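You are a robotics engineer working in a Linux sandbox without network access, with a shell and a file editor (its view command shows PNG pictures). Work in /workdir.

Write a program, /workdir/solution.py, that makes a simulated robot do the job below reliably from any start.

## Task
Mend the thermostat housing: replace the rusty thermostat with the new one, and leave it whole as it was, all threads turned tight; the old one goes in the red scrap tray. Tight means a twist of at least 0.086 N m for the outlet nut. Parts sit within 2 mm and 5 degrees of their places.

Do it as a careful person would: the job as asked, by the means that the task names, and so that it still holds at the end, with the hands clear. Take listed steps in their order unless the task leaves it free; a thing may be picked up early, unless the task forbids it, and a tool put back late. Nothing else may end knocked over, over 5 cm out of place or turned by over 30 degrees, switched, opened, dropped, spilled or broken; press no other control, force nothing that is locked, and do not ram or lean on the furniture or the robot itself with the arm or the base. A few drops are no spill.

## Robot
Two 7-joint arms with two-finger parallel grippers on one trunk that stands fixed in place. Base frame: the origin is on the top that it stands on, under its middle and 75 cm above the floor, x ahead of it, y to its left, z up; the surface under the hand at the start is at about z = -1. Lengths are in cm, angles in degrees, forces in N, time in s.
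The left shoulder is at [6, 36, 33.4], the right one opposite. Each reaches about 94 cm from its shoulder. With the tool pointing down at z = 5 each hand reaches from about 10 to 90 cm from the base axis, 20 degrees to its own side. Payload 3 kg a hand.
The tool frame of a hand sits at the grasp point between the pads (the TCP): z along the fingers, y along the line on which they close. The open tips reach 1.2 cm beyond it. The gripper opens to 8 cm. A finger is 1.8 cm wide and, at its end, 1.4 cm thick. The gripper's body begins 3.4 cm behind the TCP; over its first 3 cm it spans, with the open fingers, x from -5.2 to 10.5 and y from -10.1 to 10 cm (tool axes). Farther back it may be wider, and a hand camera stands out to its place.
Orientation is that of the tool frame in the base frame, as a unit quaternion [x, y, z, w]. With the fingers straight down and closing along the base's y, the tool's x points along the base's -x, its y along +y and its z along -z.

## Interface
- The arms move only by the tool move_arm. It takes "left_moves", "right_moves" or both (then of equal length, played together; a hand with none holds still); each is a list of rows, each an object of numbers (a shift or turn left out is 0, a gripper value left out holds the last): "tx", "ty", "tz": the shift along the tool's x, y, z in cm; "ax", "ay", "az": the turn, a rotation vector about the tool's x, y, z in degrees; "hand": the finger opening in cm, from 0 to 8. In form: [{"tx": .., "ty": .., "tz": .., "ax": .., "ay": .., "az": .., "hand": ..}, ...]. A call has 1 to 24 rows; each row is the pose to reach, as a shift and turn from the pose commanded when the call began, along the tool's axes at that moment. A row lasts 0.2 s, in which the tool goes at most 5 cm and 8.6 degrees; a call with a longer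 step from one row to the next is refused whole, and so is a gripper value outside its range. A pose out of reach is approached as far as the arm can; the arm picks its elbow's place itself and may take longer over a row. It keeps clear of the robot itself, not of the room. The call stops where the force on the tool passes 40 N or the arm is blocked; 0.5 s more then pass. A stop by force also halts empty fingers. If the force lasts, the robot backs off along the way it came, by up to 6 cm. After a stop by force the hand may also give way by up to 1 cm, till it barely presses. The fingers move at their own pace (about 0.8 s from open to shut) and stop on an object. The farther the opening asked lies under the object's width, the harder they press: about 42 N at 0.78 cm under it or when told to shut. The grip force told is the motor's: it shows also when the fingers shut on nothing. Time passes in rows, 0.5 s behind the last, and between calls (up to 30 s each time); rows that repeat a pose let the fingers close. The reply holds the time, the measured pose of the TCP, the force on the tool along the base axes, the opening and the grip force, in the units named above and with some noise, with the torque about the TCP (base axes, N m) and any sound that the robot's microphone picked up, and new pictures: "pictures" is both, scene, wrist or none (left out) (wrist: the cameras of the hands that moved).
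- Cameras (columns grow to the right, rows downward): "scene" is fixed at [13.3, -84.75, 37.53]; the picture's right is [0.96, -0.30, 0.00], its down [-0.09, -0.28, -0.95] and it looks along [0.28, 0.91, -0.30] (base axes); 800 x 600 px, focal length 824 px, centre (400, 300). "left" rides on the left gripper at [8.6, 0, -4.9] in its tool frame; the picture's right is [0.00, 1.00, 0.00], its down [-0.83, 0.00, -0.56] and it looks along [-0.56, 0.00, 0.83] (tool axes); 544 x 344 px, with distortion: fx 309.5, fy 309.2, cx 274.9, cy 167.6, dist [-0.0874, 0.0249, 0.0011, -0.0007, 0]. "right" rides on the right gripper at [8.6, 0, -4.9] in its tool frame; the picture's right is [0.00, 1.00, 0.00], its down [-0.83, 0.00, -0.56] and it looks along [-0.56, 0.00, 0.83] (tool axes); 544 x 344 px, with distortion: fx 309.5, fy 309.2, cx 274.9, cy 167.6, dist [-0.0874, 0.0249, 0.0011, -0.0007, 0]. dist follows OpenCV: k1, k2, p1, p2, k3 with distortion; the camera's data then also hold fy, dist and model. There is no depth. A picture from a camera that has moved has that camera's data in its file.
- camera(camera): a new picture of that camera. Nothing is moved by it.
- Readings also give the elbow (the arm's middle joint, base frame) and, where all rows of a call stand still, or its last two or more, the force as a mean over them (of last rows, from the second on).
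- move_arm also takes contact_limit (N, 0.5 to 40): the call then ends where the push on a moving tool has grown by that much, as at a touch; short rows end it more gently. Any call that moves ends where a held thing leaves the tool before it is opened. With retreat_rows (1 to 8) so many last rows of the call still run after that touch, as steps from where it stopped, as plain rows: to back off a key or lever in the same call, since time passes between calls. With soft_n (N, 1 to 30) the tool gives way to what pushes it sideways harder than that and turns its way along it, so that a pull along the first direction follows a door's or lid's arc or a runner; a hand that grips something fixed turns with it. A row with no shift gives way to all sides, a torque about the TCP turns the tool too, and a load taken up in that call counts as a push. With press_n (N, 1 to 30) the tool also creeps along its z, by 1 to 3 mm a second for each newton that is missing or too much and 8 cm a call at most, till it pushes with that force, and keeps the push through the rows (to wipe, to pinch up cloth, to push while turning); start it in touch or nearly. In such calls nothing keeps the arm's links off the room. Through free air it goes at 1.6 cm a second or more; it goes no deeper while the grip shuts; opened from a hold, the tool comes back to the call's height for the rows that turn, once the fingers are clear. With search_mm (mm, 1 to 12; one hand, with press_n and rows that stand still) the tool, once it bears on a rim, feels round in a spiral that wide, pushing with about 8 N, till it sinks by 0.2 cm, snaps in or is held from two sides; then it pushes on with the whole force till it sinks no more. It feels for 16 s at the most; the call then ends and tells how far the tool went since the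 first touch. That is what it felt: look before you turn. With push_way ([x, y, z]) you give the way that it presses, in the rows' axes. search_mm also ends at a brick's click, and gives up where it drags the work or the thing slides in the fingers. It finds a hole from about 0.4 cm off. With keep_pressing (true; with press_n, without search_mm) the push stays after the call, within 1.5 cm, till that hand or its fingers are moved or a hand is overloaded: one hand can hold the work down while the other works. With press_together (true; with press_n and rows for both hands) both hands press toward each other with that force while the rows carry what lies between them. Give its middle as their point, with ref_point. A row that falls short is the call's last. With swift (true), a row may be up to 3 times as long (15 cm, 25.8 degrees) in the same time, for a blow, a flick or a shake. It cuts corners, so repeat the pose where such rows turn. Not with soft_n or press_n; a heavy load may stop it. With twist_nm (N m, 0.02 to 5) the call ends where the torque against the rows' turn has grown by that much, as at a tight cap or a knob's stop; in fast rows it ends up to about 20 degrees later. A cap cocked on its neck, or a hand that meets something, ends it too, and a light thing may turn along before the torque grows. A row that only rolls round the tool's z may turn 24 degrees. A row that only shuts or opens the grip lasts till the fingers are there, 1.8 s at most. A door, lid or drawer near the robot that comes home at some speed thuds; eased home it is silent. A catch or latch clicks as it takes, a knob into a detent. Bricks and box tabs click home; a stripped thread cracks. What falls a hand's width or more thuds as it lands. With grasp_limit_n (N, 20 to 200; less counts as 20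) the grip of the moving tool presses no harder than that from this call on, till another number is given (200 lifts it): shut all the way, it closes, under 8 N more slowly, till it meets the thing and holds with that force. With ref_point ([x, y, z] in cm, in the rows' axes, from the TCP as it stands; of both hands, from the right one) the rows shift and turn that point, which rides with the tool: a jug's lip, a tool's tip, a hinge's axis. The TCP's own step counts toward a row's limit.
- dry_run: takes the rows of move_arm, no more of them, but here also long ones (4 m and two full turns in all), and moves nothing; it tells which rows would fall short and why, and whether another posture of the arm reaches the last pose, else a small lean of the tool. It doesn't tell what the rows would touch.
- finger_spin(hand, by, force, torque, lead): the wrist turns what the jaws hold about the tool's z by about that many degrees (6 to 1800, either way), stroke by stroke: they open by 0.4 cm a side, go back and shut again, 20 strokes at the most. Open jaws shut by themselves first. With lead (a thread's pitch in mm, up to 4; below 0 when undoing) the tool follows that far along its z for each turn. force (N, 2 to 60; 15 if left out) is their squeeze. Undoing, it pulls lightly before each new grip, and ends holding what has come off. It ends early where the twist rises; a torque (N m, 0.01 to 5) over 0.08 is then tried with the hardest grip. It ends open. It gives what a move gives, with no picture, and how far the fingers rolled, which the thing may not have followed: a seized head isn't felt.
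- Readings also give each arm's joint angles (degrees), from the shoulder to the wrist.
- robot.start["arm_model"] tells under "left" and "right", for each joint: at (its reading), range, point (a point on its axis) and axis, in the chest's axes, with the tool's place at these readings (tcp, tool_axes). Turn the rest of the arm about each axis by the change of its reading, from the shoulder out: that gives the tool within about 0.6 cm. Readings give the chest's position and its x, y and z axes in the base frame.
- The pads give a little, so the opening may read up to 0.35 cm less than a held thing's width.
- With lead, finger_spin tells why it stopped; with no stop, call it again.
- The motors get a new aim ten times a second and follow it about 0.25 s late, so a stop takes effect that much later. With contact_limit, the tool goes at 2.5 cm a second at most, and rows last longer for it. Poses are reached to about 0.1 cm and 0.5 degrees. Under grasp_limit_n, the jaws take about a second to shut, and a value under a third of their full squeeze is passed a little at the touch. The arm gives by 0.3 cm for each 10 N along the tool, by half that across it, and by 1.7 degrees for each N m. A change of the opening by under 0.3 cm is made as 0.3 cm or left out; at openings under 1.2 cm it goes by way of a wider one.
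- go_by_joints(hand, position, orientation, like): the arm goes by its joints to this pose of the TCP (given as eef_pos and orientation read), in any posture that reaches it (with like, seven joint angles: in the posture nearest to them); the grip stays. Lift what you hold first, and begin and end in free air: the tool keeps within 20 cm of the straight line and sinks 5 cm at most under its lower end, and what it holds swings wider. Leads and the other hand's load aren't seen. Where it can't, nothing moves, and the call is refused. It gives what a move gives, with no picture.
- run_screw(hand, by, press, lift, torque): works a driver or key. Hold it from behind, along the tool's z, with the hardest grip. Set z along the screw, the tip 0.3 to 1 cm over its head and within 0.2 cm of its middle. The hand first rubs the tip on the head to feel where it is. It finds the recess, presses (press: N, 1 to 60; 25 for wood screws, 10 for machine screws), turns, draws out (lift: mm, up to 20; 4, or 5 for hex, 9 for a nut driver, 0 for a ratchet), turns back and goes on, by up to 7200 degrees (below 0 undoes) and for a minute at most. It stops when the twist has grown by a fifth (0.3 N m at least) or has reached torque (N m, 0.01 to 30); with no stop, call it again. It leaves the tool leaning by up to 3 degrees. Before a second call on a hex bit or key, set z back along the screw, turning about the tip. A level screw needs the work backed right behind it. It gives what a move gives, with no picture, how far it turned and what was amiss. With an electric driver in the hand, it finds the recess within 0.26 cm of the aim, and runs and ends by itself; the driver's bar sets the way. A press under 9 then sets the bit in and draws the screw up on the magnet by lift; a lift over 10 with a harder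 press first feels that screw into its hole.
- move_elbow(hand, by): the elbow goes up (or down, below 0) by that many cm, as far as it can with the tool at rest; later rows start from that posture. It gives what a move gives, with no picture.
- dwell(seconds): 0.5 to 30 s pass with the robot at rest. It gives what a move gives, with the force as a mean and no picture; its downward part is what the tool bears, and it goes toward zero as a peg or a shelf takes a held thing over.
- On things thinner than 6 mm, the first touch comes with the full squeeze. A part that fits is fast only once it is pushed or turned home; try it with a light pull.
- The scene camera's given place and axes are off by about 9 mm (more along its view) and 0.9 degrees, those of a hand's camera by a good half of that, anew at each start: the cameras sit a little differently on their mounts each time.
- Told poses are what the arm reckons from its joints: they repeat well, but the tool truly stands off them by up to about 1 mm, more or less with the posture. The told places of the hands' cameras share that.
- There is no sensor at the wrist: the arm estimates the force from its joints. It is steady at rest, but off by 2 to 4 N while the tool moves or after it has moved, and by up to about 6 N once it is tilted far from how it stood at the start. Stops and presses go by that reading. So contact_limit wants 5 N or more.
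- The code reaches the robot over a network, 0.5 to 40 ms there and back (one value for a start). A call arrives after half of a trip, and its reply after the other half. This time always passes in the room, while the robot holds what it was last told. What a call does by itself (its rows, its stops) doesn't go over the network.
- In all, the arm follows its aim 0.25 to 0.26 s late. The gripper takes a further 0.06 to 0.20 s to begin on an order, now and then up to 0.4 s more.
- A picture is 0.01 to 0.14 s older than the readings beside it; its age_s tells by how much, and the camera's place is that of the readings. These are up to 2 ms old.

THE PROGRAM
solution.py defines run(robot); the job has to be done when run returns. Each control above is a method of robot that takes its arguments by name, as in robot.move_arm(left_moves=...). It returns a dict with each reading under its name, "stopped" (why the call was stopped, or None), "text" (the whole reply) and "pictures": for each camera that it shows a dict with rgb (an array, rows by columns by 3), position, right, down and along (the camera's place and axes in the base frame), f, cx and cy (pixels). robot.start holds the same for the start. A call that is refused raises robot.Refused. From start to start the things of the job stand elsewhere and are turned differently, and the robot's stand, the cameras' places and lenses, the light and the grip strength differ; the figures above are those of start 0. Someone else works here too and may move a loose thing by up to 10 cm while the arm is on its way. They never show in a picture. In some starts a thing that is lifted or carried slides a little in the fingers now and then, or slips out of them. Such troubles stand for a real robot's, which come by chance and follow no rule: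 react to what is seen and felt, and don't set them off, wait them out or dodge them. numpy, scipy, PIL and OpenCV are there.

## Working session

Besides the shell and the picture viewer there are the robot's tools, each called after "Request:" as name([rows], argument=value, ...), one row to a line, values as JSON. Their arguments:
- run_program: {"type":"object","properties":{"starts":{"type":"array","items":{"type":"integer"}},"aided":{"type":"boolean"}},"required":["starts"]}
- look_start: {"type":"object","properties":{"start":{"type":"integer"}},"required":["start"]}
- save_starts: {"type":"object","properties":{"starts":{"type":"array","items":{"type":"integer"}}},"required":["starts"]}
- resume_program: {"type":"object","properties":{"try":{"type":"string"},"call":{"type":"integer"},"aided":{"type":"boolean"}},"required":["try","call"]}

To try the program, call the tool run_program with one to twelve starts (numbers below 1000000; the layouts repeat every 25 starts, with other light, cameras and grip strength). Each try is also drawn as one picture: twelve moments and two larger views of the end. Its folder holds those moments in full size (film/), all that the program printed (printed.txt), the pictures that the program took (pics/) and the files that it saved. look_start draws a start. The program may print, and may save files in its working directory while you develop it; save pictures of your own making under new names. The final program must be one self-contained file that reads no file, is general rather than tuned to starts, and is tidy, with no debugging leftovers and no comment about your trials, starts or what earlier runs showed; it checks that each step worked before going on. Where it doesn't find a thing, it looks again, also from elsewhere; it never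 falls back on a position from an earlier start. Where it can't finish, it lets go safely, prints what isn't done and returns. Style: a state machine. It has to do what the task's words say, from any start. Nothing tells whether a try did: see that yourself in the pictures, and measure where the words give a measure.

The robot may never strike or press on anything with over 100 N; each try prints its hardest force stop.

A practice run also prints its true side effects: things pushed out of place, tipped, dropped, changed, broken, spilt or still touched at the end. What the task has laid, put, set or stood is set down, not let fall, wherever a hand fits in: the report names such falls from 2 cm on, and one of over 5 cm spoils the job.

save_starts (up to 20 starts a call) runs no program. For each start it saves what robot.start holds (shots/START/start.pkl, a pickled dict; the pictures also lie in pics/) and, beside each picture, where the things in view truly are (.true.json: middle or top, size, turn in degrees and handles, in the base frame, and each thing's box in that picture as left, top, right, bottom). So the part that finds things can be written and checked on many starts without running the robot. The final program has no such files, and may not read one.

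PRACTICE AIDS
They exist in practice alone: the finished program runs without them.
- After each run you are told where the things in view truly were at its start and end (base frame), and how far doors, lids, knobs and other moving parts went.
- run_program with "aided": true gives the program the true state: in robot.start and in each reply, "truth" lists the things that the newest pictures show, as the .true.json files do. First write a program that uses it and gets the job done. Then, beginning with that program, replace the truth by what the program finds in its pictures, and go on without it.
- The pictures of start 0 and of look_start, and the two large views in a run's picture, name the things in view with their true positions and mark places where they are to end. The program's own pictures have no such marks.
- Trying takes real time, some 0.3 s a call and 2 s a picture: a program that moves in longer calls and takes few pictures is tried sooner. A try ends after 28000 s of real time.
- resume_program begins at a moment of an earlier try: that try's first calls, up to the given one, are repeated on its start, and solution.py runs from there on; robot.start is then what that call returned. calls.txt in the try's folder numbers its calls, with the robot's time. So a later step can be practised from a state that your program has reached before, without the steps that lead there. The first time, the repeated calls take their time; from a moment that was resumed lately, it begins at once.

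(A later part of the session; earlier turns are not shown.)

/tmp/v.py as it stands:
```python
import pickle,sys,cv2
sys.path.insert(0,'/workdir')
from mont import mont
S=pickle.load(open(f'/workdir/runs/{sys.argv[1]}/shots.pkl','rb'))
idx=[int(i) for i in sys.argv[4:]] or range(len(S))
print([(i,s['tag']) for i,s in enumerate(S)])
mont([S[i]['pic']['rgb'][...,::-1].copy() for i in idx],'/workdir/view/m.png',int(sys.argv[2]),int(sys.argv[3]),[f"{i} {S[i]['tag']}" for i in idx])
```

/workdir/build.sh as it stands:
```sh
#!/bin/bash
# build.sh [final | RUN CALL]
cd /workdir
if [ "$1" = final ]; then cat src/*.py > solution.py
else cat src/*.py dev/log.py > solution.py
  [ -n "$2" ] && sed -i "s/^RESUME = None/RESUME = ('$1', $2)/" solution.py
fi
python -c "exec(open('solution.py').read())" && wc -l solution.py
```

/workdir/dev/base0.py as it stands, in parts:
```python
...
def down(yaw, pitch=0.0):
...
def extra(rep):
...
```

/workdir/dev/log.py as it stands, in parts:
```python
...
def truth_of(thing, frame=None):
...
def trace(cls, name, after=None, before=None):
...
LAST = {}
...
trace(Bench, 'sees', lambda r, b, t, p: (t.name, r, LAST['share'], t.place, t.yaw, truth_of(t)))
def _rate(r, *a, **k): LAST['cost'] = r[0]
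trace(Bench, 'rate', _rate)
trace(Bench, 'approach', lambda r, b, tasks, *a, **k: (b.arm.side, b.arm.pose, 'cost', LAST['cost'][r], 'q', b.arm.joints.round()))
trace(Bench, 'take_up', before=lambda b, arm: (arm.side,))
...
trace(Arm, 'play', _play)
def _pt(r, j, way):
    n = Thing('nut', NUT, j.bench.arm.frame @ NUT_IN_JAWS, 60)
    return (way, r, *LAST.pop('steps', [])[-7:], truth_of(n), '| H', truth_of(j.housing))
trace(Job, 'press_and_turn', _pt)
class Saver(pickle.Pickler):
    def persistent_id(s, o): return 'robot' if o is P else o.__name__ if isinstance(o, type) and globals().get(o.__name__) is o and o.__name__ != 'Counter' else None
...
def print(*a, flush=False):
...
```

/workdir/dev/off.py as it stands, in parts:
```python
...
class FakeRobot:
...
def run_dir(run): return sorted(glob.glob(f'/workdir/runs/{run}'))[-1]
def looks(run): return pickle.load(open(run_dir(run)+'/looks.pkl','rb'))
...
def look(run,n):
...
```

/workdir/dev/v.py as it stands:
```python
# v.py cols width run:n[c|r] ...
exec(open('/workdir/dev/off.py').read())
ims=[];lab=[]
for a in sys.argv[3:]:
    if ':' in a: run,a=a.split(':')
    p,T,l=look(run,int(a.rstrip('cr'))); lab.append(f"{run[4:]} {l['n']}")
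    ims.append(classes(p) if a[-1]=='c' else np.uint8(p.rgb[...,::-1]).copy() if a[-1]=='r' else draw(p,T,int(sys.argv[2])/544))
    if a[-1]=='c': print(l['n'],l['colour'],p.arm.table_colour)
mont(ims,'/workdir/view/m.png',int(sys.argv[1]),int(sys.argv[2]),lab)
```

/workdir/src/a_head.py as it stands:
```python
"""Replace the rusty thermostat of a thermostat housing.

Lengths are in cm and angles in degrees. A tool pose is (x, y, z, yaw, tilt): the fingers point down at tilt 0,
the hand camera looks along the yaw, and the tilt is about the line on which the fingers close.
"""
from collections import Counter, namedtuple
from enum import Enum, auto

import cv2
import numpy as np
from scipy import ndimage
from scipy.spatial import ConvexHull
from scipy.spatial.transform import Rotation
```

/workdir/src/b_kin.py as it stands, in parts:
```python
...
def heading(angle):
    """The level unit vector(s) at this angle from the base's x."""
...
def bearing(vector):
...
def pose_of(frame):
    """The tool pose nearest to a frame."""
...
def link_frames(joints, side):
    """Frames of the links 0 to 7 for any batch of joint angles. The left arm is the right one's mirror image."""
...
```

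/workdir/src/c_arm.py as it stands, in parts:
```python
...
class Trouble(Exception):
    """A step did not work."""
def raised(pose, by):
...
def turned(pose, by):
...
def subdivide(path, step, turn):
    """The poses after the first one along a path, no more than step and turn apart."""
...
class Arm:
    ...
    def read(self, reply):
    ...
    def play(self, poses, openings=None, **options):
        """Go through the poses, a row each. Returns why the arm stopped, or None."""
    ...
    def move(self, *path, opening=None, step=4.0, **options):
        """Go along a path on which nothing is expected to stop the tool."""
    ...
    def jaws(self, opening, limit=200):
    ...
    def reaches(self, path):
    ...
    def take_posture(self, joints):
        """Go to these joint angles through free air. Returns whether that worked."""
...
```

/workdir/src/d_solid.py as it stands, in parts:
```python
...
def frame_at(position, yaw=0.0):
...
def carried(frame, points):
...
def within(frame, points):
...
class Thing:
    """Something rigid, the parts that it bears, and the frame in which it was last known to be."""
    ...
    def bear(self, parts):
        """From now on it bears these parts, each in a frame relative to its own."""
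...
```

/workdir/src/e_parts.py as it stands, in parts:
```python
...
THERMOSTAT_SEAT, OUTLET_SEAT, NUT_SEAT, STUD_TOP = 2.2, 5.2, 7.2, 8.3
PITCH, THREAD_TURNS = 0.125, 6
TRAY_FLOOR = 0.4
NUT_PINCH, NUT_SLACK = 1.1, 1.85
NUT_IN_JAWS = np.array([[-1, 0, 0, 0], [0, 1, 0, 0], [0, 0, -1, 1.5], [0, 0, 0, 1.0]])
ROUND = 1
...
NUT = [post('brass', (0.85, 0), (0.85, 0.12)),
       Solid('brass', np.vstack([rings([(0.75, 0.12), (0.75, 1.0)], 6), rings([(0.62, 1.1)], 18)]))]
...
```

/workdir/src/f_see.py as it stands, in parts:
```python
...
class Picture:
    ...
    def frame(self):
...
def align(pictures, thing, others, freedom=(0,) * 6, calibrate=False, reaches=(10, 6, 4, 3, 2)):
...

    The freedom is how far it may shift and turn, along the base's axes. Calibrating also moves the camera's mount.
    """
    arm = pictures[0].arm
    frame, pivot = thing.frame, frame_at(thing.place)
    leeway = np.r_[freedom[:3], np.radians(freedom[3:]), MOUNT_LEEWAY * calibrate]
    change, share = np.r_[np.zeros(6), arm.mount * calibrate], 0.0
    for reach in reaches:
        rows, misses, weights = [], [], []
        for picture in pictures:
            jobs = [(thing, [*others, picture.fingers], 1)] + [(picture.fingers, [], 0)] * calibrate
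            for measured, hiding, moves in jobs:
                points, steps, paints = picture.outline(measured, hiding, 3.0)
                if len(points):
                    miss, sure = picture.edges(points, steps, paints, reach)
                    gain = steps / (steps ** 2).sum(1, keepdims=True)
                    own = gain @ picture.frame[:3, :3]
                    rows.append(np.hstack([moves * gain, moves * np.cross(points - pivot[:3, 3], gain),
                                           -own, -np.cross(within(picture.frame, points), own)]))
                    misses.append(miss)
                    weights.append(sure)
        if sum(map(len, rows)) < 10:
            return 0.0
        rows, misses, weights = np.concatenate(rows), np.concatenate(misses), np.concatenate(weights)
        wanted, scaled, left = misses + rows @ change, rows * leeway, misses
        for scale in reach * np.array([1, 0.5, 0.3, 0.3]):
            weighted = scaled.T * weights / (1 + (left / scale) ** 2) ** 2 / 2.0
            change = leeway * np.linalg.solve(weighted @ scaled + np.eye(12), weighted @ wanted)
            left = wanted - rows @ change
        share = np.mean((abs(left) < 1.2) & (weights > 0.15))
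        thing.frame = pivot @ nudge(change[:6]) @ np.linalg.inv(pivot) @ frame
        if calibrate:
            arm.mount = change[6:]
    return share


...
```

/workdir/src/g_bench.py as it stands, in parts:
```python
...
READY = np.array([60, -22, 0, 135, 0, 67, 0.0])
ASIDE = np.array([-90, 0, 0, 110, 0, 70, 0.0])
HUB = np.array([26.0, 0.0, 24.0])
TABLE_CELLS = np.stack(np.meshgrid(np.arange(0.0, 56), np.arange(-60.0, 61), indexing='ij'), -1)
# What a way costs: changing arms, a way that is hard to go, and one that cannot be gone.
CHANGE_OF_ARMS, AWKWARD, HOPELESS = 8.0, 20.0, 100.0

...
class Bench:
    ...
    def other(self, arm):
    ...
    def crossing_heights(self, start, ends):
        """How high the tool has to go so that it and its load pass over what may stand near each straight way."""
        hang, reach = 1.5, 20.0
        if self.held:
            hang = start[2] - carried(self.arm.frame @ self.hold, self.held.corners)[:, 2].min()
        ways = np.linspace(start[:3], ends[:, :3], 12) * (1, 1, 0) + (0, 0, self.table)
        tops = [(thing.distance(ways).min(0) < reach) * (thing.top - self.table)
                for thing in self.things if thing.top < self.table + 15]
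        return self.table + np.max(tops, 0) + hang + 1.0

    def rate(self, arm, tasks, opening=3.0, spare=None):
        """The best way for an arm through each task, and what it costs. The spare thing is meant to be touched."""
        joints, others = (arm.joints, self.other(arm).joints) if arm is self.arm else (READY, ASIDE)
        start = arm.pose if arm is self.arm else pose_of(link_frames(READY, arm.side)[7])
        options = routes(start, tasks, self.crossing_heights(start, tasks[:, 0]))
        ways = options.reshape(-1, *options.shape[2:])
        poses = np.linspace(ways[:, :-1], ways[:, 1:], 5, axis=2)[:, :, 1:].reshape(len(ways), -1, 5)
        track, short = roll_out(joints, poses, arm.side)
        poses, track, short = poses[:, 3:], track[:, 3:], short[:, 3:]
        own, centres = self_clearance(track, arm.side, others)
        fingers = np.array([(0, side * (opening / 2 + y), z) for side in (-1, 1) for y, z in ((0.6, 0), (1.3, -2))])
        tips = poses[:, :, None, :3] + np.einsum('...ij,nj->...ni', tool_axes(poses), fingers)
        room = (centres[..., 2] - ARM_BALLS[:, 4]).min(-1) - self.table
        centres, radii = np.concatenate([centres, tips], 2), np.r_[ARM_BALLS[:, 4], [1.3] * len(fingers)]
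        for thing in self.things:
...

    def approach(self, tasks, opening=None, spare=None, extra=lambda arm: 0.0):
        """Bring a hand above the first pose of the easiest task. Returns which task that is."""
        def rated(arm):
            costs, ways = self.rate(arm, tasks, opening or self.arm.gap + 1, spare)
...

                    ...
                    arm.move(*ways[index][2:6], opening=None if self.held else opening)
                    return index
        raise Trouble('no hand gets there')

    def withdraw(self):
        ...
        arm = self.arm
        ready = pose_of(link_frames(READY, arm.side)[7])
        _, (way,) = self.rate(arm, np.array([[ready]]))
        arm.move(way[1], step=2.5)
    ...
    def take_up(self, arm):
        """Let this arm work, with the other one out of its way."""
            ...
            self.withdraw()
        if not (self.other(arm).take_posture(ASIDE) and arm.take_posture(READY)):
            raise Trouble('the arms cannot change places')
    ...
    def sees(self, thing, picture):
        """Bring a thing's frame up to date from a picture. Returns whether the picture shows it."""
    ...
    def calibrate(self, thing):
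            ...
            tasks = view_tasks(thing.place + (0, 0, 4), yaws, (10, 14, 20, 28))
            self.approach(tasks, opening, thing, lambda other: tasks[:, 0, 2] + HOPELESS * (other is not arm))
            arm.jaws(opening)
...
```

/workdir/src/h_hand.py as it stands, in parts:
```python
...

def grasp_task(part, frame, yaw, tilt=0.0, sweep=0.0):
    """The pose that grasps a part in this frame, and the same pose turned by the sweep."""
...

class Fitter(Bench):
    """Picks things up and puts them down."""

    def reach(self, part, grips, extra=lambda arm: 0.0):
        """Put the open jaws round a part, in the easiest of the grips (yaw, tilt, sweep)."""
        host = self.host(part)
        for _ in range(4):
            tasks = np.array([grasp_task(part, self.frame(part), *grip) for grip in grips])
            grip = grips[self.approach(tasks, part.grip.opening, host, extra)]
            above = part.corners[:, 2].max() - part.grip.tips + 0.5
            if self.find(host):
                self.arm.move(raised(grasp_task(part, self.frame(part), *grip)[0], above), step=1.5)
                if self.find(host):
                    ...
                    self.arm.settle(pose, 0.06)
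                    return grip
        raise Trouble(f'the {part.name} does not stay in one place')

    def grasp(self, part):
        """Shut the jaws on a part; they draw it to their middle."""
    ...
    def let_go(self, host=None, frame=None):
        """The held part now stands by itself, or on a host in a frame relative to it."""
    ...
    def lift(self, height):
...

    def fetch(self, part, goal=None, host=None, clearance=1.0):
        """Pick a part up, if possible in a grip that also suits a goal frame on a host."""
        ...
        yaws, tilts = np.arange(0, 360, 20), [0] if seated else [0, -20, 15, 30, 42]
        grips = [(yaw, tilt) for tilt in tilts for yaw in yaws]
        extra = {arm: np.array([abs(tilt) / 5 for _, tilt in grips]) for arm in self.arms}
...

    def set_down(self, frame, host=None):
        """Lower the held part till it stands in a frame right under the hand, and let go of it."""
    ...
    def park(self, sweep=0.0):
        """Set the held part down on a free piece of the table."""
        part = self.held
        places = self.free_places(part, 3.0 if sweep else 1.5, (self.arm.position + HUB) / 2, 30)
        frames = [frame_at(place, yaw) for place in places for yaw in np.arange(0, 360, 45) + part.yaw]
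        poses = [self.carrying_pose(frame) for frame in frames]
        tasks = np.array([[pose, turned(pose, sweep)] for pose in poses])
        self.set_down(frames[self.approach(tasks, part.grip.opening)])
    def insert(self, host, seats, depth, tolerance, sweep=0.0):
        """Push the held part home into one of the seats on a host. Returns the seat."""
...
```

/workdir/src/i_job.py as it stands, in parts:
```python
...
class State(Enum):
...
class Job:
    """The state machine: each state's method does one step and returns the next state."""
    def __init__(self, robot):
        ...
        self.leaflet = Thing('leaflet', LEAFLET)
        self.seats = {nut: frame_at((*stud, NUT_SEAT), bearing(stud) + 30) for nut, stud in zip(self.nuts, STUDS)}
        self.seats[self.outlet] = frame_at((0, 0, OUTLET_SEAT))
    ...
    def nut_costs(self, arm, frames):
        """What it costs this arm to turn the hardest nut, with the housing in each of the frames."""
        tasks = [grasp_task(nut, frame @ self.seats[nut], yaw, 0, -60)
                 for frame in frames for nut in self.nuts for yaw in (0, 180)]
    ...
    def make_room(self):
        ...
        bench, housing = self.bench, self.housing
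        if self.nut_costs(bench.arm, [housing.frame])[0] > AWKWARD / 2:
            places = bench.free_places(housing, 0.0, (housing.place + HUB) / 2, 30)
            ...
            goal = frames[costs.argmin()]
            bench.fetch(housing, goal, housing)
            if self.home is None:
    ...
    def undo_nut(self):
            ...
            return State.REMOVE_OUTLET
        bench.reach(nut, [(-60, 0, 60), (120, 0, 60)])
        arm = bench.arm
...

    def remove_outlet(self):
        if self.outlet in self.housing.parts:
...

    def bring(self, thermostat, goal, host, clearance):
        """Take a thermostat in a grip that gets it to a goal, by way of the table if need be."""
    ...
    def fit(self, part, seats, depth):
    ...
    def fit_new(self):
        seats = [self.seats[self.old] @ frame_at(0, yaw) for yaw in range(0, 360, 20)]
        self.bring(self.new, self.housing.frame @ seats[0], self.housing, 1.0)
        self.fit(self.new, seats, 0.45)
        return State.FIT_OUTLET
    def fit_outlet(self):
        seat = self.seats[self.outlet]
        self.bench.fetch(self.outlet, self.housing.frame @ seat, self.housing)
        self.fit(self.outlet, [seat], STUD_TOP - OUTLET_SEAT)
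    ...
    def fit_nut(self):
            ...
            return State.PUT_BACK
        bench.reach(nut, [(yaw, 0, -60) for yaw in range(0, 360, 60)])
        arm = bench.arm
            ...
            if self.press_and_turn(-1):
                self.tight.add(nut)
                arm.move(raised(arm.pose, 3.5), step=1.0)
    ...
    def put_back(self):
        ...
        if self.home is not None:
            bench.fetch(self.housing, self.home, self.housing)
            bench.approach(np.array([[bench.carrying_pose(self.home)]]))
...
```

View /workdir/view/m.png

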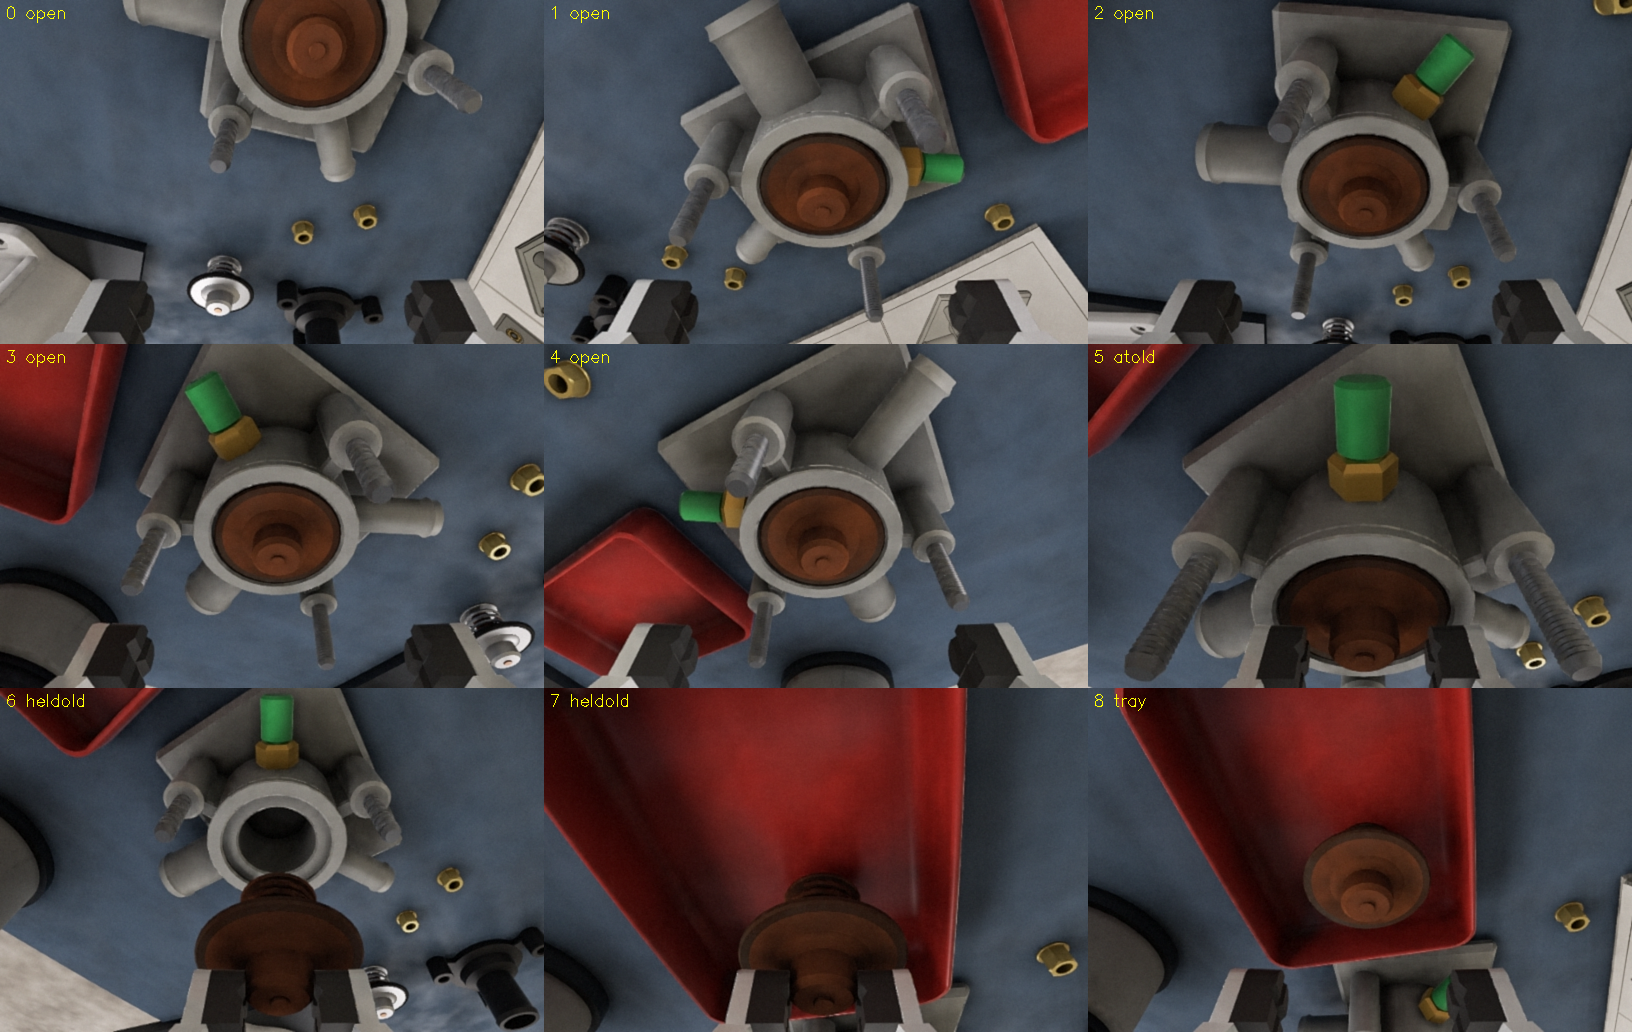

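```bash
cd /workdir; ls runs/020_start3/pics/*.png | xargs -n1 basename | tr '\n' ' '; df -h /workdir | tail -1; du -sh runs
```

```text
000_left.png 000_right.png 000_scene.png 003_left.png 006_left.png 008_left.png 012_right.png 014_right.png 016_right.png 025_right.png 030_right.png 036_right.png 041_right.png 043_right.png 051_right.png 057_right.png 063_right.png 067_right.png 069_right.png 114_right.png 118_right.png 124_right.png 129_right.png 133_right.png 135_right.png 174_right.png 178_right.png 183_right.png 189_right.png 193_right.png 195_right.png 230_right.png 234_right.png 238_right.png 244_right.png 249_right.png 253_right.png 255_right.png 261_right.png 267_right.png 272_right.png 276_right.png 278_right.png 284_right.png 289_right.png 295_right.png 299_right.png 301_right.png 308_right.png 313_right.png 318_right.png 323_right.png 325_right.png 332_right.png 337_right.png 342_right.png /dev/vda        252G  1.9G   80G   3% /
357M	runs
```

```bash
cd /workdir; python - <<'E'
s=open('dev/off.py').read()
s=s.replace("""l=min(looks(run),key=lambda l:abs(l['n']-n)); f=f"{run_dir(run)}/pics/{l['n']:03d}_{l['side']}\"""","""L=looks(run); k=int(np.argmin([abs(l['n']-n) for l in L])); l=L[k]; f=sorted((f for f in glob.glob(run_dir(run)+'/pics/*.png') if '/000_' not in f),key=lambda f:int(f.split('/')[-1].split('_')[0]))[k][:-4]""")
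open('dev/off.py','w').write(s)
E
python dev/v.py 3 544 020_start3:191 191c 161c 020_start0:191 191c 203
```

```text
191 [-0.19  0.15  4.34] [-0.19  0.15  4.34]
161 [-0.2   0.15  4.38] [-0.2   0.15  4.38]
191 [-0.14  0.15  4.47] [-0.14  0.15  4.47]
```

View /workdir/view/m.png

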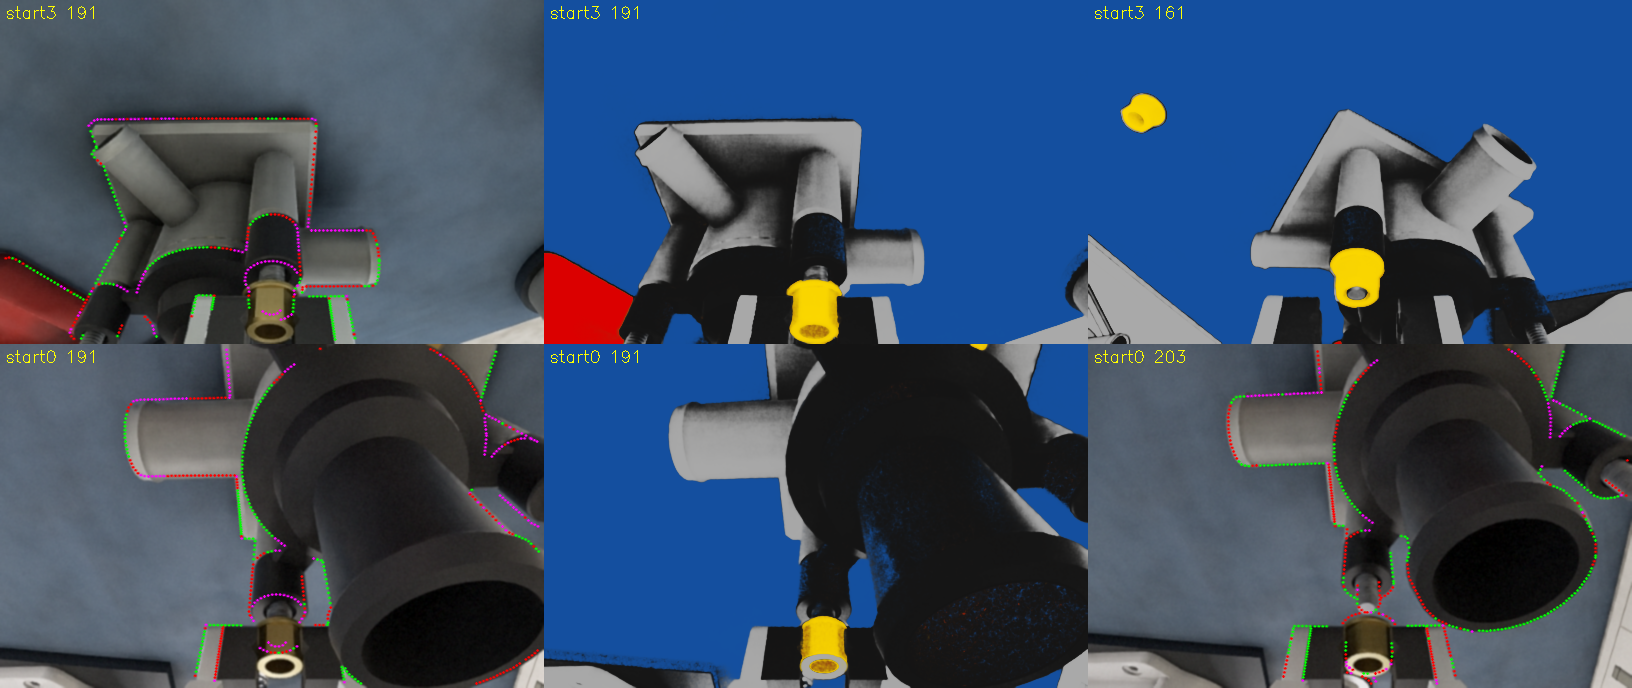

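```bash
cd /workdir; python - <<'E'
s=open('src/f_see.py').read()
s=s.replace("rows, misses, weights = [], [], []","rows, misses, weights, slack = [], [], [], []")
s=s.replace("                    weights.append(sure)\n","                    weights.append(sure)\n                    slack.append(1.0 + 0.04 * np.linalg.norm(gain, axis=1))\n")
s=s.replace("(abs(left) < 1.2)","(abs(left) < np.concatenate(slack))")
open('src/f_see.py','w').write(s)

s=open('src/a_head.py').read()
s=s.replace("from enum import Enum, auto\n","from enum import Enum, auto\nfrom functools import cache\n")
open('src/a_head.py','w').write(s)

s=open('src/g_bench.py').read()
s=s.replace("""# What a way costs: changing arms, a way that is hard to go, and one that cannot be gone.
CHANGE_OF_ARMS, AWKWARD, HOPELESS = 8.0, 20.0, 100.0""","""# What a way costs: beginning it afresh, changing arms for it, a way that is hard to go, and one that cannot be gone.
FRESH_START, CHANGE_OF_ARMS, AWKWARD, HOPELESS = 5.0, 12.0, 20.0, 100.0""")
s=s.replace("def rate(self, arm, tasks, opening=3.0, spare=None):","def rate(self, arm, tasks, opening=3.0, spare=None, afresh=True):")
s=s.replace("""(arm.joints, self.other(arm).joints) if arm is self.arm else (READY, ASIDE)
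        start = arm.pose if arm is self.arm else pose_of(link_frames(READY, arm.side)[7])""","""(READY, ASIDE) if afresh else (arm.joints, self.other(arm).joints)
        start = pose_of(link_frames(READY, arm.side)[7]) if afresh else arm.pose""")
s=s.replace("hang = start[2] - carried(","hang = self.arm.position[2] - carried(")
a=s.index("        def rated(arm):"); b=s.index("        raise Trouble('no hand gets there')")
s=s[:a]+'''        @cache
        def rated(arm, afresh):
            costs, ways = self.rate(arm, tasks, opening or self.arm.gap + 1, spare, afresh)
            return costs + extra(arm), ways

        options = [(self.arm, False, 0), (self.arm, True, FRESH_START)]
        options += [] if self.held else [(self.other(self.arm), True, CHANGE_OF_ARMS)]
        if rated(self.arm, False)[0].min() > FRESH_START:
            options.sort(key=lambda option: rated(*option[:2])[0].min() + option[2])
        for arm, afresh, _ in options[:1] + [option for option in options[1:] if option[1]]:
            costs, ways = rated(arm, afresh)
            if afresh and costs.min() < HOPELESS:
                self.take_up(arm)
            for index in np.argsort(costs)[:12]:
                if costs[index] < HOPELESS and arm.reaches(ways[index][1:]):
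                    arm.move(ways[index][1], step=2.5)
                    arm.move(*ways[index][2:6], opening=None if self.held else opening)
                    return index
'''+s[b:]
s=s.replace("self.rate(arm, np.array([[ready]]))","self.rate(arm, np.array([[ready]]), afresh=False)")
s=s.replace("""        if not (self.other(arm).take_posture(ASIDE)""","""        if arm is not self.arm and not (self.other(arm).take_posture(ASIDE)""")
s=s.replace("lambda other: tasks[:, 0, 2] + HOPELESS","lambda other: tasks[:, 0, 2] - 13 + HOPELESS")
open('src/g_bench.py','w').write(s)

s=open('src/h_hand.py').read()
a=s.index("def grasp_task"); b=s.index("class Fitter")
s=s[:a]+'''def swept(pose, sweep):
    """The task of taking a pose and turning by the sweep to both sides."""
    return [pose, turned(pose, -sweep), turned(pose, sweep)] if sweep else [pose]


def grasp_pose(part, frame, yaw, tilt=0.0):
    """The pose that grasps a part which stands in this frame."""
    height = frame[2, 3] + part.grip.tips + abs(heading(tilt)) @ (1.2, 0.9)
    return np.array([*frame[:2, 3], height, bearing(frame[:, 0]) + yaw, tilt])


def spin_nut(arm, flats, pitch=PITCH):
    """Turn the nut between the open jaws by so many flats (above 0: undo), in strokes of 30 degrees to each side."""
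    poses, openings, middle, way = [], [], arm.pose, np.sign(flats)
    for _ in range(abs(flats)):
        poses += [turned(middle, way * angle) for angle in (10, -10, -30)]
        for angle in (-30, -10, 10, 30, 30):
            poses.append(turned(raised(middle, way * pitch * (angle + 30) / 360), way * angle))
        openings += [NUT_SLACK] * 3 + [NUT_PINCH] * 4 + [NUT_SLACK]
        middle = raised(middle, way * pitch / 6)
    stopped = arm.play(poses + [turned(middle, way * 15), middle], openings, grasp_limit_n=200)
    if stopped:
        raise Trouble(f'the nut cannot be turned: {stopped}')


def wrench_nut(arm, first, last):
    """One firm stroke between two angles that also holds the housing down. Returns whether the nut stuck fast."""
    middle = arm.pose
    arm.move(turned(middle, first), opening=NUT_SLACK)
    gap = arm.jaws(0, limit=25)
    arm.move(raised(arm.pose, -0.5), step=0.17)
    for pose in subdivide([arm.pose, turned(arm.pose, last - first)], 1, 7.5):
        arm.move(pose)
        stuck = arm.gap > gap + 0.035
        if stuck and last < first:
            break
    arm.move(raised(arm.pose, 0.5))
    arm.jaws(NUT_SLACK)
    arm.move(raised(middle, PITCH * (last - first) / 360))
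    return stuck


'''+s[b:]
s=s.replace("def reach(self, part, grips, extra=","def reach(self, part, grips, sweep=0, extra=").replace("(yaw, tilt, sweep)","(yaw, tilt)")
s=s.replace("np.array([grasp_task(part, self.frame(part), *grip) for grip in grips])","np.array([swept(grasp_pose(part, self.frame(part), *grip), sweep) for grip in grips])")
s=s.replace("grasp_task(part, self.frame(part), *grip)[0]","grasp_pose(part, self.frame(part), *grip)")
a=s.index("    def fetch("); b=s.index("    def set_down")
s=s[:a]+'''    def fetch(self, part, goals=(), host=None, upright=False, clearance=1.0):
        """Pick a part up, if possible in a grip that also gets it to one of the goal frames on a host.

        Returns whether it does. Upright: the tool may not be tilted at the goal.
        """
        yaws, tilts = np.arange(0, 360, 20), [0, -15, 15, 30, 42] if self.host(part) is part else [0]
        grips = np.array([(yaw, tilt) for tilt in tilts for yaw in yaws])

        @cache
        def onward(arm):
            costs = np.zeros(len(grips))
            if goals:
                tasks = np.array([[grasp_pose(part, goal, *grip)] for goal in goals for grip in grips])
                costs = self.rate(arm, tasks, spare=host)[0].reshape(len(goals), -1).min(0)
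            if part.period == ROUND:
                costs = np.repeat(costs.reshape(len(tilts), -1).min(1), len(yaws))
            return np.minimum(costs + HOPELESS * upright * (grips[:, 1] != 0), 2 * AWKWARD)

        index = self.reach(part, grips, extra=lambda arm: onward(arm) + abs(grips[:, 1]) / 5)
        self.grasp(part)
        self.lift(clearance)
        return onward(self.arm)[index] < 2 * AWKWARD

'''+s[b:]
s=s.replace("            grip = grips[self.approach(tasks, part.grip.opening, host, extra)]\n","            index = self.approach(tasks, part.grip.opening, host, extra)\n            grip = grips[index]\n").replace("                    return grip\n","                    return index\n")
s=s.replace("(self.arm.position + HUB) / 2, 30)","(self.arm.position + HUB) / 2, 24)").replace("np.arange(0, 360, 45) + part.yaw","np.arange(0, 360, 60) + part.yaw")
s=s.replace("[[pose, turned(pose, sweep)] for pose in poses]","[swept(pose, sweep) for pose in poses]")
open('src/h_hand.py','w').write(s)

s=open('src/i_job.py').read()
s=s.replace("bearing(stud) + 30)","bearing(-stud))")
s=s.replace("grasp_task(nut, frame @ self.seats[nut], yaw, 0, -60)","swept(grasp_pose(nut, frame @ self.seats[nut], yaw), 38)")
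s=s.replace("[0] > AWKWARD / 2:","[0] > AWKWARD:").replace("bench.fetch(housing, goal, housing)","bench.fetch(housing, [goal], housing)").replace("bench.fetch(self.housing, self.home,","bench.fetch(self.housing, [self.home],")
a=s.index("        bench.reach(nut, [(-60"); b=s.index("    def remove_outlet")
s=s[:a]+'''        bench.reach(nut, [(0, 0), (180, 0)], 38, lambda arm: np.array([0, 4]))
        arm = bench.arm
        wrench_nut(arm, 0, 30)
        spin_nut(arm, 6 * THREAD_TURNS + 1)
        for _ in range(18):
            middle = arm.pose
            arm.move(turned(middle, -30))
            arm.jaws(0)
            arm.move(turned(middle, 8))
            bearing_down = arm.force[2]
            arm.move(raised(arm.pose, 0.35), step=0.12)
            if arm.force[2] > bearing_down - 3.5:
                break
            arm.move(turned(middle, 8), turned(middle, 30), step=0.12)
            arm.jaws(NUT_SLACK)
            arm.move(raised(middle, PITCH / 6))
        else:
            raise Trouble('a nut does not come off')
        arm.move(turned(middle, 8), step=0.12)
        bench.grasp(nut)
        bench.hold = NUT_IN_JAWS
        stud = within(housing.frame, arm.position) if bench.sees(housing, bench.look()) else self.seats[nut][:, 3]
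        self.seats[nut] = frame_at((*stud[:2], NUT_SEAT), middle[3] - housing.yaw)
        bench.lift(1.0)
        bench.park(32)
        return State.UNDO_NUT

'''+s[b:]
a=s.index("    def bring("); b=s.index("        for _ in range(4):\n            tasks")
s=s[:a]+'''    def bring(self, thermostat, seats, host, clearance):
        """Take a thermostat in a grip that gets it to a seat on a host, by way of the table if need be."""
        for _ in range(3):
            goals = [host.frame @ seat for seat in seats]
            if self.bench.fetch(thermostat, goals, host, host is self.housing, clearance):
                return [seat @ frame_at(0, yaw) for seat in seats for yaw in range(0, 360, 20)]
            self.bench.park()
        raise Trouble(f'no grip gets the {thermostat.name} to the {host.name}')

    def scrap_old(self):
        bench, tray = self.bench, self.tray
        seats = self.bring(self.old, [frame_at((x, 0, TRAY_FLOOR)) for x in (0, -2.5, 2.5)], tray, 6.8)
'''+s[b:]
a=s.index("        seats = [self.seats[self.old] @"); b=s.index("        self.fit(self.new")
s=s[:a]+"        seats = self.bring(self.new, [self.seats[self.old]], self.housing, 1.0)\n"+s[b:]
s=s.replace("self.bench.fetch(self.outlet, self.housing.frame @ seat,","self.bench.fetch(self.outlet, [self.housing.frame @ seat],")
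a=s.index("        bench.reach(nut, [(yaw, 0, -60)"); b=s.index("                self.tight.add")
s=s[:a]+'''        bench.reach(nut, [(yaw, 0) for yaw in range(30, 360, 60)], 30)
        arm = bench.arm
        spin_nut(arm, -3, 0)
        arm.move(turned(arm.pose, 30))
        bench.grasp(nut)
        bench.hold = NUT_IN_JAWS
        bench.lift(1.0)
        bench.insert(housing, [self.seats[nut] @ frame_at((0, 0, PITCH * THREAD_TURNS), 8)], 0.4, 0.03, 38)
        bench.let_go(housing, self.seats[nut])
        middle = turned(raised(arm.pose, 0.1), -8)
        arm.move(turned(middle, -30))
        arm.jaws(NUT_SLACK)
        arm.move(middle)
        spin_nut(arm, 3 - 6 * THREAD_TURNS)
        for _ in range(12):
            if wrench_nut(arm, 30, -30):
'''+s[b:]
open('src/i_job.py','w').write(s)

s=open('dev/log.py').read()
a=s.index("def _pt("); b=s.index("class Saver")
s=s[:a]+'''def _pt(r, arm, a, b):
    n = Thing('nut', NUT, arm.frame @ NUT_IN_JAWS, 60)
    return (b - a, r, *LAST.pop('steps', [])[-9:], truth_of(n))
trace(None, 'wrench_nut', _pt, lambda *a: [LAST.pop('steps', 0) and ''])
'''+s[b:]
s=s.replace("def _rate(r, *a, **k): LAST['cost'] = r[0]","def _rate(r, b, arm, *a, **k): LAST.setdefault('cost', []).append(f'{arm.side[0]}{r[0].min():.0f}')").replace("LAST['cost'][r]","*LAST.pop('cost')")
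open('dev/log.py','w').write(s)
E
cat > /tmp/t5.py <<'E'
exec(open('/workdir/dev/off.py').read())
np.set_printoptions(precision=0)
L=json.load(open('/workdir/dev/layouts.json'))
X={'13':(-10,3.3,180),'23':(-12.8,-8.8,174),'57':(-10.8,4.2,178)}
for k,v in L.items():
    J=Job(FakeRobot()); b=J.bench; b.table=-.6; z=-.6
    J.housing.frame=frame_at((*v['c'],z),v['yaw']+90); J.new.frame=frame_at((*v['new'],z))
    t=v['tray'] or {'22':[15,15,-90],'24':[20,25,-90]}[k]; J.tray.frame=frame_at((*t[:2],z),t[2])
    if v['leaf']: l=v['leaf']; J.leaflet.frame=frame_at((*(l[:2]-9.65*heading(l[2]+90)),z),l[2]+90)
    else: J.leaflet.frame=frame_at((*X[k][:2],z),X[k][2])
    o=f'{k:3s} nuts '+' '.join(f'{J.nut_costs(a,[J.housing.frame])[0]:4.0f}' for a in b.arms)
    J.housing.bear({})
    for name,frames,host in (('new',[J.new.frame],J.new),('tray',[J.tray.frame@frame_at((x,0,.4)) for x in (0,-2.5,2.5)],J.tray),('h',[J.housing.frame@J.seats[J.old]],J.housing)):
        o+=' | '+name
        for a in b.arms:
            tilts=(0,) if name=='h' else (0,-15,15,30,42)
            c=b.rate(a,np.array([[grasp_pose(J.new,f,y,t)] for t in tilts for f in frames for y in range(0,360,20)]),3.6,host)[0].reshape(len(tilts),-1).min(1)
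            o+=' '+a.side[0]+' '.join(f'{x:2.0f}' if x<100 else ' -' for x in c)
    print(o)
E
export OMP_NUM_THREADS=1 OPENBLAS_NUM_THREADS=1; time python /tmp/t5.py
```

```text
0   nuts   13  228 | new l 9  2  4  3  3 r -  -  -  -  4 | tray l20 12  3  2  2 r 2  2  1  2  2 | h l 1 r 7
1   nuts    8  229 | new l 1  2  2  2  3 r -  6  5  2  3 | tray l -  -  - 20  3 r 1  2  2  2  3 | h l 1 r -
2   nuts    7  229 | new l -  3 10  8  3 r -  -  -  -  8 | tray l -  4  2  2  2 r 1  1  1  2  2 | h l 1 r -
3   nuts  246  126 | new l 5  2  4  2  2 r 7  3  4  3  2 | tray l -  -  - 17  3 r -  9 10  7  3 | h l - r 5
4   nuts   17  409 | new l - 31  9  6  8 r -  -  - 12  3 | tray l21  4  3  2  4 r 2  2  1  2  4 | h l 1 r -
5   nuts  230   11 | new l -  4  9  4  3 r - 34 23 18  6 | tray l -  -  -  5  3 r - 14  8  3  3 | h l - r 1
6   nuts  173  359 | new l 1  1  1  2  3 r10  3  1  2  3 | tray l - 30 22 10  4 r11  3  2  2  2 | h l - r -
57  nuts  356   11 | new l -  -  -  -  - r - 16 10 10 17 | tray l - 12  7  3  4 r -  -  - 21 19 | h l - r 1
8   nuts   17   25 | new l 8  2 12  9  6 r -  -  -  -  - | tray l -  -  -  3  2 r 1  2  2  2  2 | h l 1 r 1
9   nuts    3  228 | new l10  8 22 14  9 r -  -  -  -  - | tray l -  6  4  2  2 r 1  1  1  2  2 | h l 1 r -
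10  nuts  354  149 | new l11  2  6  4  2 r 5  2  7  3  2 | tray l -  -  -  - 11 r -  -  -  -  7 | h l - r 6
11  nuts    4  229 | new l - 17 10  5  3 r -  -  -  - 28 | tray l -  -  -  3  2 r 1  1  1  2  2 | h l 1 r -
37  nuts  246  147 | new l -  4 10  7  4 r - 24 17  9  4 | tray l -  -  - 22  4 r -  - 24 20  4 | h l - r12
13  nuts  358   12 | new l -  -  -  -  - r - 21 17 13 15 | tray l18  3  3  2  2 r - 31 20 11  8 | h l - r 1
38  nuts  131  368 | new l 1  1  1  2  2 r20  3  2  2  2 | tray l -  5  3  2  2 r 1  2  1  2  2 | h l 4 r -
14  nuts  129  241 | new l 1  1  1  2  2 r 1  2  1  2  2 | tray l -  -  - 13  2 r 2  2  2  3  3 | h l 1 r -
15  nuts  143  366 | new l -  -  -  - 21 r -  -  -  - 10 | tray l 4  2  1  2  2 r 1  1  1  1  2 | h l 4 r -
16  nuts   13  230 | new l -  6 17 11 10 r -  -  -  -  - | tray l 6  2  1  2  2 r 1  1  1  2  2 | h l 1 r -
17  nuts  233  133 | new l 3  2  7  4  3 r -  -  -  - 16 | tray l -  -  - 12  2 r 3  2  3  2  2 | h l - r 3
18  nuts  145  244 | new l 8  3  1  2  2 r 1  1  1  2  2 | tray l -  -  - 13  2 r 2  2  2  2  3 | h l 7 r -
19  nuts  236   12 | new l 1  2  1  1  2 r 4  2  1  2  2 | tray l -  -  -  9  3 r -  7  6  5  3 | h l - r 1
20  nuts   10  133 | new l 2  2  2  2  2 r -  -  - 10  2 | tray l -  -  -  4  2 r 1  2  2  2  2 | h l 1 r 4
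21  nuts    3  229 | new l - 11  8 13 13 r -  -  - 29 23 | tray l -  -  -  3  2 r 1  2  2  2  2 | h l 1 r13
22  nuts   14  233 | new l -  -  -  - 11 r -  -  -  - 16 | tray l - 24  -  5  2 r 1  2  2  2  2 | h l 1 r -
23  nuts  238  137 | new l -  -  -  - 31 r -  - 18 14 10 | tray l - 10  6  5  5 r -  -  - 17 37 | h l - r 4
24  nuts    6   14 | new l 8  2 12  8  5 r -  -  -  - 23 | tray l -  -  - 22  3 r 3  2  2  3  3 | h l 1 r 1
real	1m39.883s
user	1m28.010s
sys	0m6.694s
```

```bash
cd /workdir; ./build.sh
```

```text
1419 solution.py
```

Request:
run_program(starts=[0,1,3,4,13,15], aided=true)

```text
start 0: the program ran to its end; ended at 549 s after 255 calls; force stops 0; side effects: none; picture: runs/021_start0/film.png
truly, at the start (base frame, cm): thermostat housing middle [20.7, -6.7, 3.2], turned -86.0 degrees; new thermostat middle [22.6, -26.7, 1.1], turned 70.0 degrees; water outlet middle [22.5, -6.2, 7.2], turned -86.0 degrees; outlet nut middle [26.3, -5.9, 6.8], turned -86.0 degrees; outlet nut middle [18.5, -2.1, 6.8], turned -86.0 degrees; outlet nut middle [19.1, -10.7, 6.8], turned -86.0 degrees; scrap top [17.3, 9.8, -0.6], turned -78.0 degrees; leaflet middle [49.9, -9.6, 12.3], turned -67.0 degrees
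truly, at the end (base frame, cm): thermostat housing middle [20.8, -6.7, 3.2], turned -83.0 degrees; new thermostat middle [22.6, -26.7, 1.1], turned 70.0 degrees; water outlet middle [36.2, -27.8, 2.0], turned -83.0 degrees; outlet nut middle [31.1, -15.1, -0.4], turned -19.0 degrees; outlet nut middle [32.2, 11.9, -0.4], turned -137.0 degrees; outlet nut middle [31.1, -20.1, -0.4], turned -76.0 degrees; rusty thermostat middle [16.7, 12.4, 1.5], turned -68.0 degrees; scrap top [17.3, 9.8, -0.6], turned -78.0 degrees; red scrap tray middle [17.3, 9.8, 0.5], turned -78.0 degrees; leaflet middle [49.9, -9.6, 12.3], turned -67.0 degrees
Not done: SCRAP_OLD the rusty thermostat is not to be seen

start 1: the program ran to its end; ended at 594 s after 285 calls; force stops 0; side effects: none; picture: runs/021_start1/film.png
truly, at the start (base frame, cm): thermostat housing middle [20.0, -12.0, 3.9], turned -72.0 degrees; new thermostat middle [33.2, -25.9, 1.8], turned 172.0 degrees; water outlet middle [21.6, -11.0, 7.9], turned -72.0 degrees; outlet nut middle [25.2, -9.8, 7.5], turned -72.0 degrees; outlet nut middle [16.7, -8.1, 7.5], turned -72.0 degrees; outlet nut middle [19.5, -16.3, 7.5], turned -72.0 degrees; scrap top [15.0, 21.2, 0.1], turned -80.0 degrees; leaflet middle [50.0, -8.7, 13.0], turned -75.0 degrees
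truly, at the end (base frame, cm): thermostat housing middle [20.0, -12.0, 3.9], turned -69.0 degrees; new thermostat middle [33.2, -25.9, 1.8], turned 172.0 degrees; water outlet middle [34.8, 17.7, 2.7], turned 111.0 degrees; outlet nut middle [25.0, 3.1, 0.3], turned 117.0 degrees; outlet nut middle [30.0, 5.0, 0.3], turned -62.0 degrees; outlet nut middle [32.0, -18.0, 0.3], turned -61.0 degrees; rusty thermostat middle [30.0, -7.0, 1.8], turned -69.0 degrees; scrap top [15.0, 21.2, 0.1], turned -80.0 degrees; leaflet middle [50.0, -8.7, 13.0], turned -75.0 degrees
Not done: SCRAP_OLD the rusty thermostat is not to be seen

start 3: the program ran to its end; ended at 649 s after 359 calls; force stops 0; side effects: none; picture: runs/021_start3/film.png
truly, at the start (base frame, cm): thermostat housing middle [11.6, 15.7, 3.5], turned -48.0 degrees; new thermostat middle [16.4, -3.9, 1.4], turned -3.0 degrees; water outlet middle [12.7, 17.3, 7.5], turned -48.0 degrees; outlet nut middle [15.5, 19.8, 7.0], turned -48.0 degrees; outlet nut middle [12.8, 11.6, 7.0], turned -48.0 degrees; scrap top [25.7, 36.3, -0.3], turned -96.0 degrees; leaflet middle [51.0, 16.9, 12.6], turned -84.0 degrees; red scrap tray middle [25.7, 36.3, 0.8], turned -96.0 degrees
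truly, at the end (base frame, cm): thermostat housing middle [22.8, 10.1, 3.5], turned -44.0 degrees; new thermostat middle [23.0, 10.9, 3.6], turned -145.0 degrees; water outlet middle [23.8, 11.8, 7.5], turned -44.0 degrees; outlet nut middle [27.4, -2.1, -0.1], turned -44.0 degrees; outlet nut middle [24.8, -9.0, -0.1], turned 81.0 degrees; outlet nut middle [34.2, -10.0, -0.1], turned 83.0 degrees; rusty thermostat middle [25.5, 33.6, 1.8], turned -27.0 degrees; scrap top [25.7, 36.3, -0.3], turned -96.0 degrees; leaflet middle [51.0, 16.9, 12.6], turned -84.0 degrees; red scrap tray middle [25.7, 36.3, 0.8], turned -96.0 degrees
Not done: FIT_NUT no hand gets there

start 4: the program ran to its end; ended at 310 s after 89 calls; force stops 0; side effects: none; picture: runs/021_start4/film.png
truly, at the start (base frame, cm): thermostat housing middle [21.7, -21.9, 3.7], turned -59.0 degrees; new thermostat middle [27.1, -37.0, 1.6], turned 109.0 degrees; water outlet middle [23.1, -20.6, 7.7], turned -59.0 degrees; outlet nut middle [26.3, -18.6, 7.3], turned -59.0 degrees; outlet nut middle [17.7, -18.8, 7.3], turned -59.0 degrees; outlet nut middle [22.1, -26.2, 7.3], turned -59.0 degrees; scrap top [17.6, 10.2, -0.1], turned -77.0 degrees; leaflet middle [43.4, -2.7, 12.8], turned -66.0 degrees
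truly, at the end (base frame, cm): thermostat housing middle [21.8, -22.0, 3.7], turned -58.0 degrees; new thermostat middle [27.1, -37.0, 1.6], turned 109.0 degrees; outlet nut middle [24.0, -4.9, 0.1], turned 129.0 degrees; leaflet middle [43.4, -2.7, 12.8], turned -66.0 degrees
Not done: UNDO_NUT no hand gets there

start 13: the program ran to its end; ended at 62 s after 46 calls; force stops 0; side effects: none; picture: runs/021_start13/film.png
truly, at the start (base frame, cm): thermostat housing middle [19.3, 17.7, 3.5], turned 43.0 degrees; new thermostat middle [0.6, 16.2, 1.4], turned 59.0 degrees; water outlet middle [17.7, 18.8, 7.5], turned 43.0 degrees; outlet nut middle [15.1, 21.5, 7.1], turned 43.0 degrees; outlet nut middle [17.0, 13.1, 7.1], turned 43.0 degrees; outlet nut middle [23.4, 19.0, 7.1], turned 43.0 degrees; scrap top [10.4, -11.9, -0.3], turned 91.0 degrees
truly, at the end (base frame, cm): thermostat housing middle [19.3, 17.7, 3.5], turned 43.0 degrees; new thermostat middle [0.6, 16.2, 1.4], turned 59.0 degrees; water outlet middle [17.7, 18.8, 7.5], turned 43.0 degrees; outlet nut middle [15.1, 21.5, 7.1], turned 43.0 degrees; outlet nut middle [17.0, 13.1, 7.1], turned 43.0 degrees; outlet nut middle [23.4, 19.0, 7.1], turned 43.0 degrees; scrap top [10.4, -11.9, -0.3], turned 91.0 degrees; red scrap tray middle [10.4, -11.9, 0.8], turned 91.0 degrees
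Not done: UNDO_NUT no hand gets there

start 15: the program ran to its end; ended at 579 s after 271 calls; force stops 0; side effects: none; picture: runs/021_start15/film.png
truly, at the start (base frame, cm): thermostat housing middle [9.4, -20.1, 3.9], turned -67.0 degrees; new thermostat middle [24.4, -46.2, 1.8], turned -147.0 degrees; water outlet middle [10.9, -18.9, 7.9], turned -67.0 degrees; outlet nut middle [14.4, -17.5, 7.5], turned -67.0 degrees; outlet nut middle [5.8, -16.4, 7.5], turned -67.0 degrees; outlet nut middle [9.2, -24.4, 7.5], turned -67.0 degrees; rusty thermostat middle [9.8, -19.4, 4.0], turned -67.0 degrees; scrap top [21.1, 7.2, 0.1], turned -102.0 degrees; leaflet middle [44.0, -22.3, 13.0], turned -95.0 degrees
truly, at the end (base frame, cm): thermostat housing middle [22.6, -15.6, 3.9], turned -62.0 degrees; new thermostat middle [24.4, -46.2, 1.8], turned -147.0 degrees; water outlet middle [40.2, 16.6, 2.7], turned -62.0 degrees; outlet nut middle [38.0, 7.1, 0.3], turned 125.0 degrees; outlet nut middle [33.1, 2.0, 0.3], turned 66.0 degrees; outlet nut middle [31.2, 7.0, 0.3], turned 126.0 degrees; rusty thermostat middle [20.1, 4.8, 2.2], turned -52.0 degrees; scrap top [21.1, 7.2, 0.1], turned -102.0 degrees
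Not done: FIT_NEW the arms cannot change places
```

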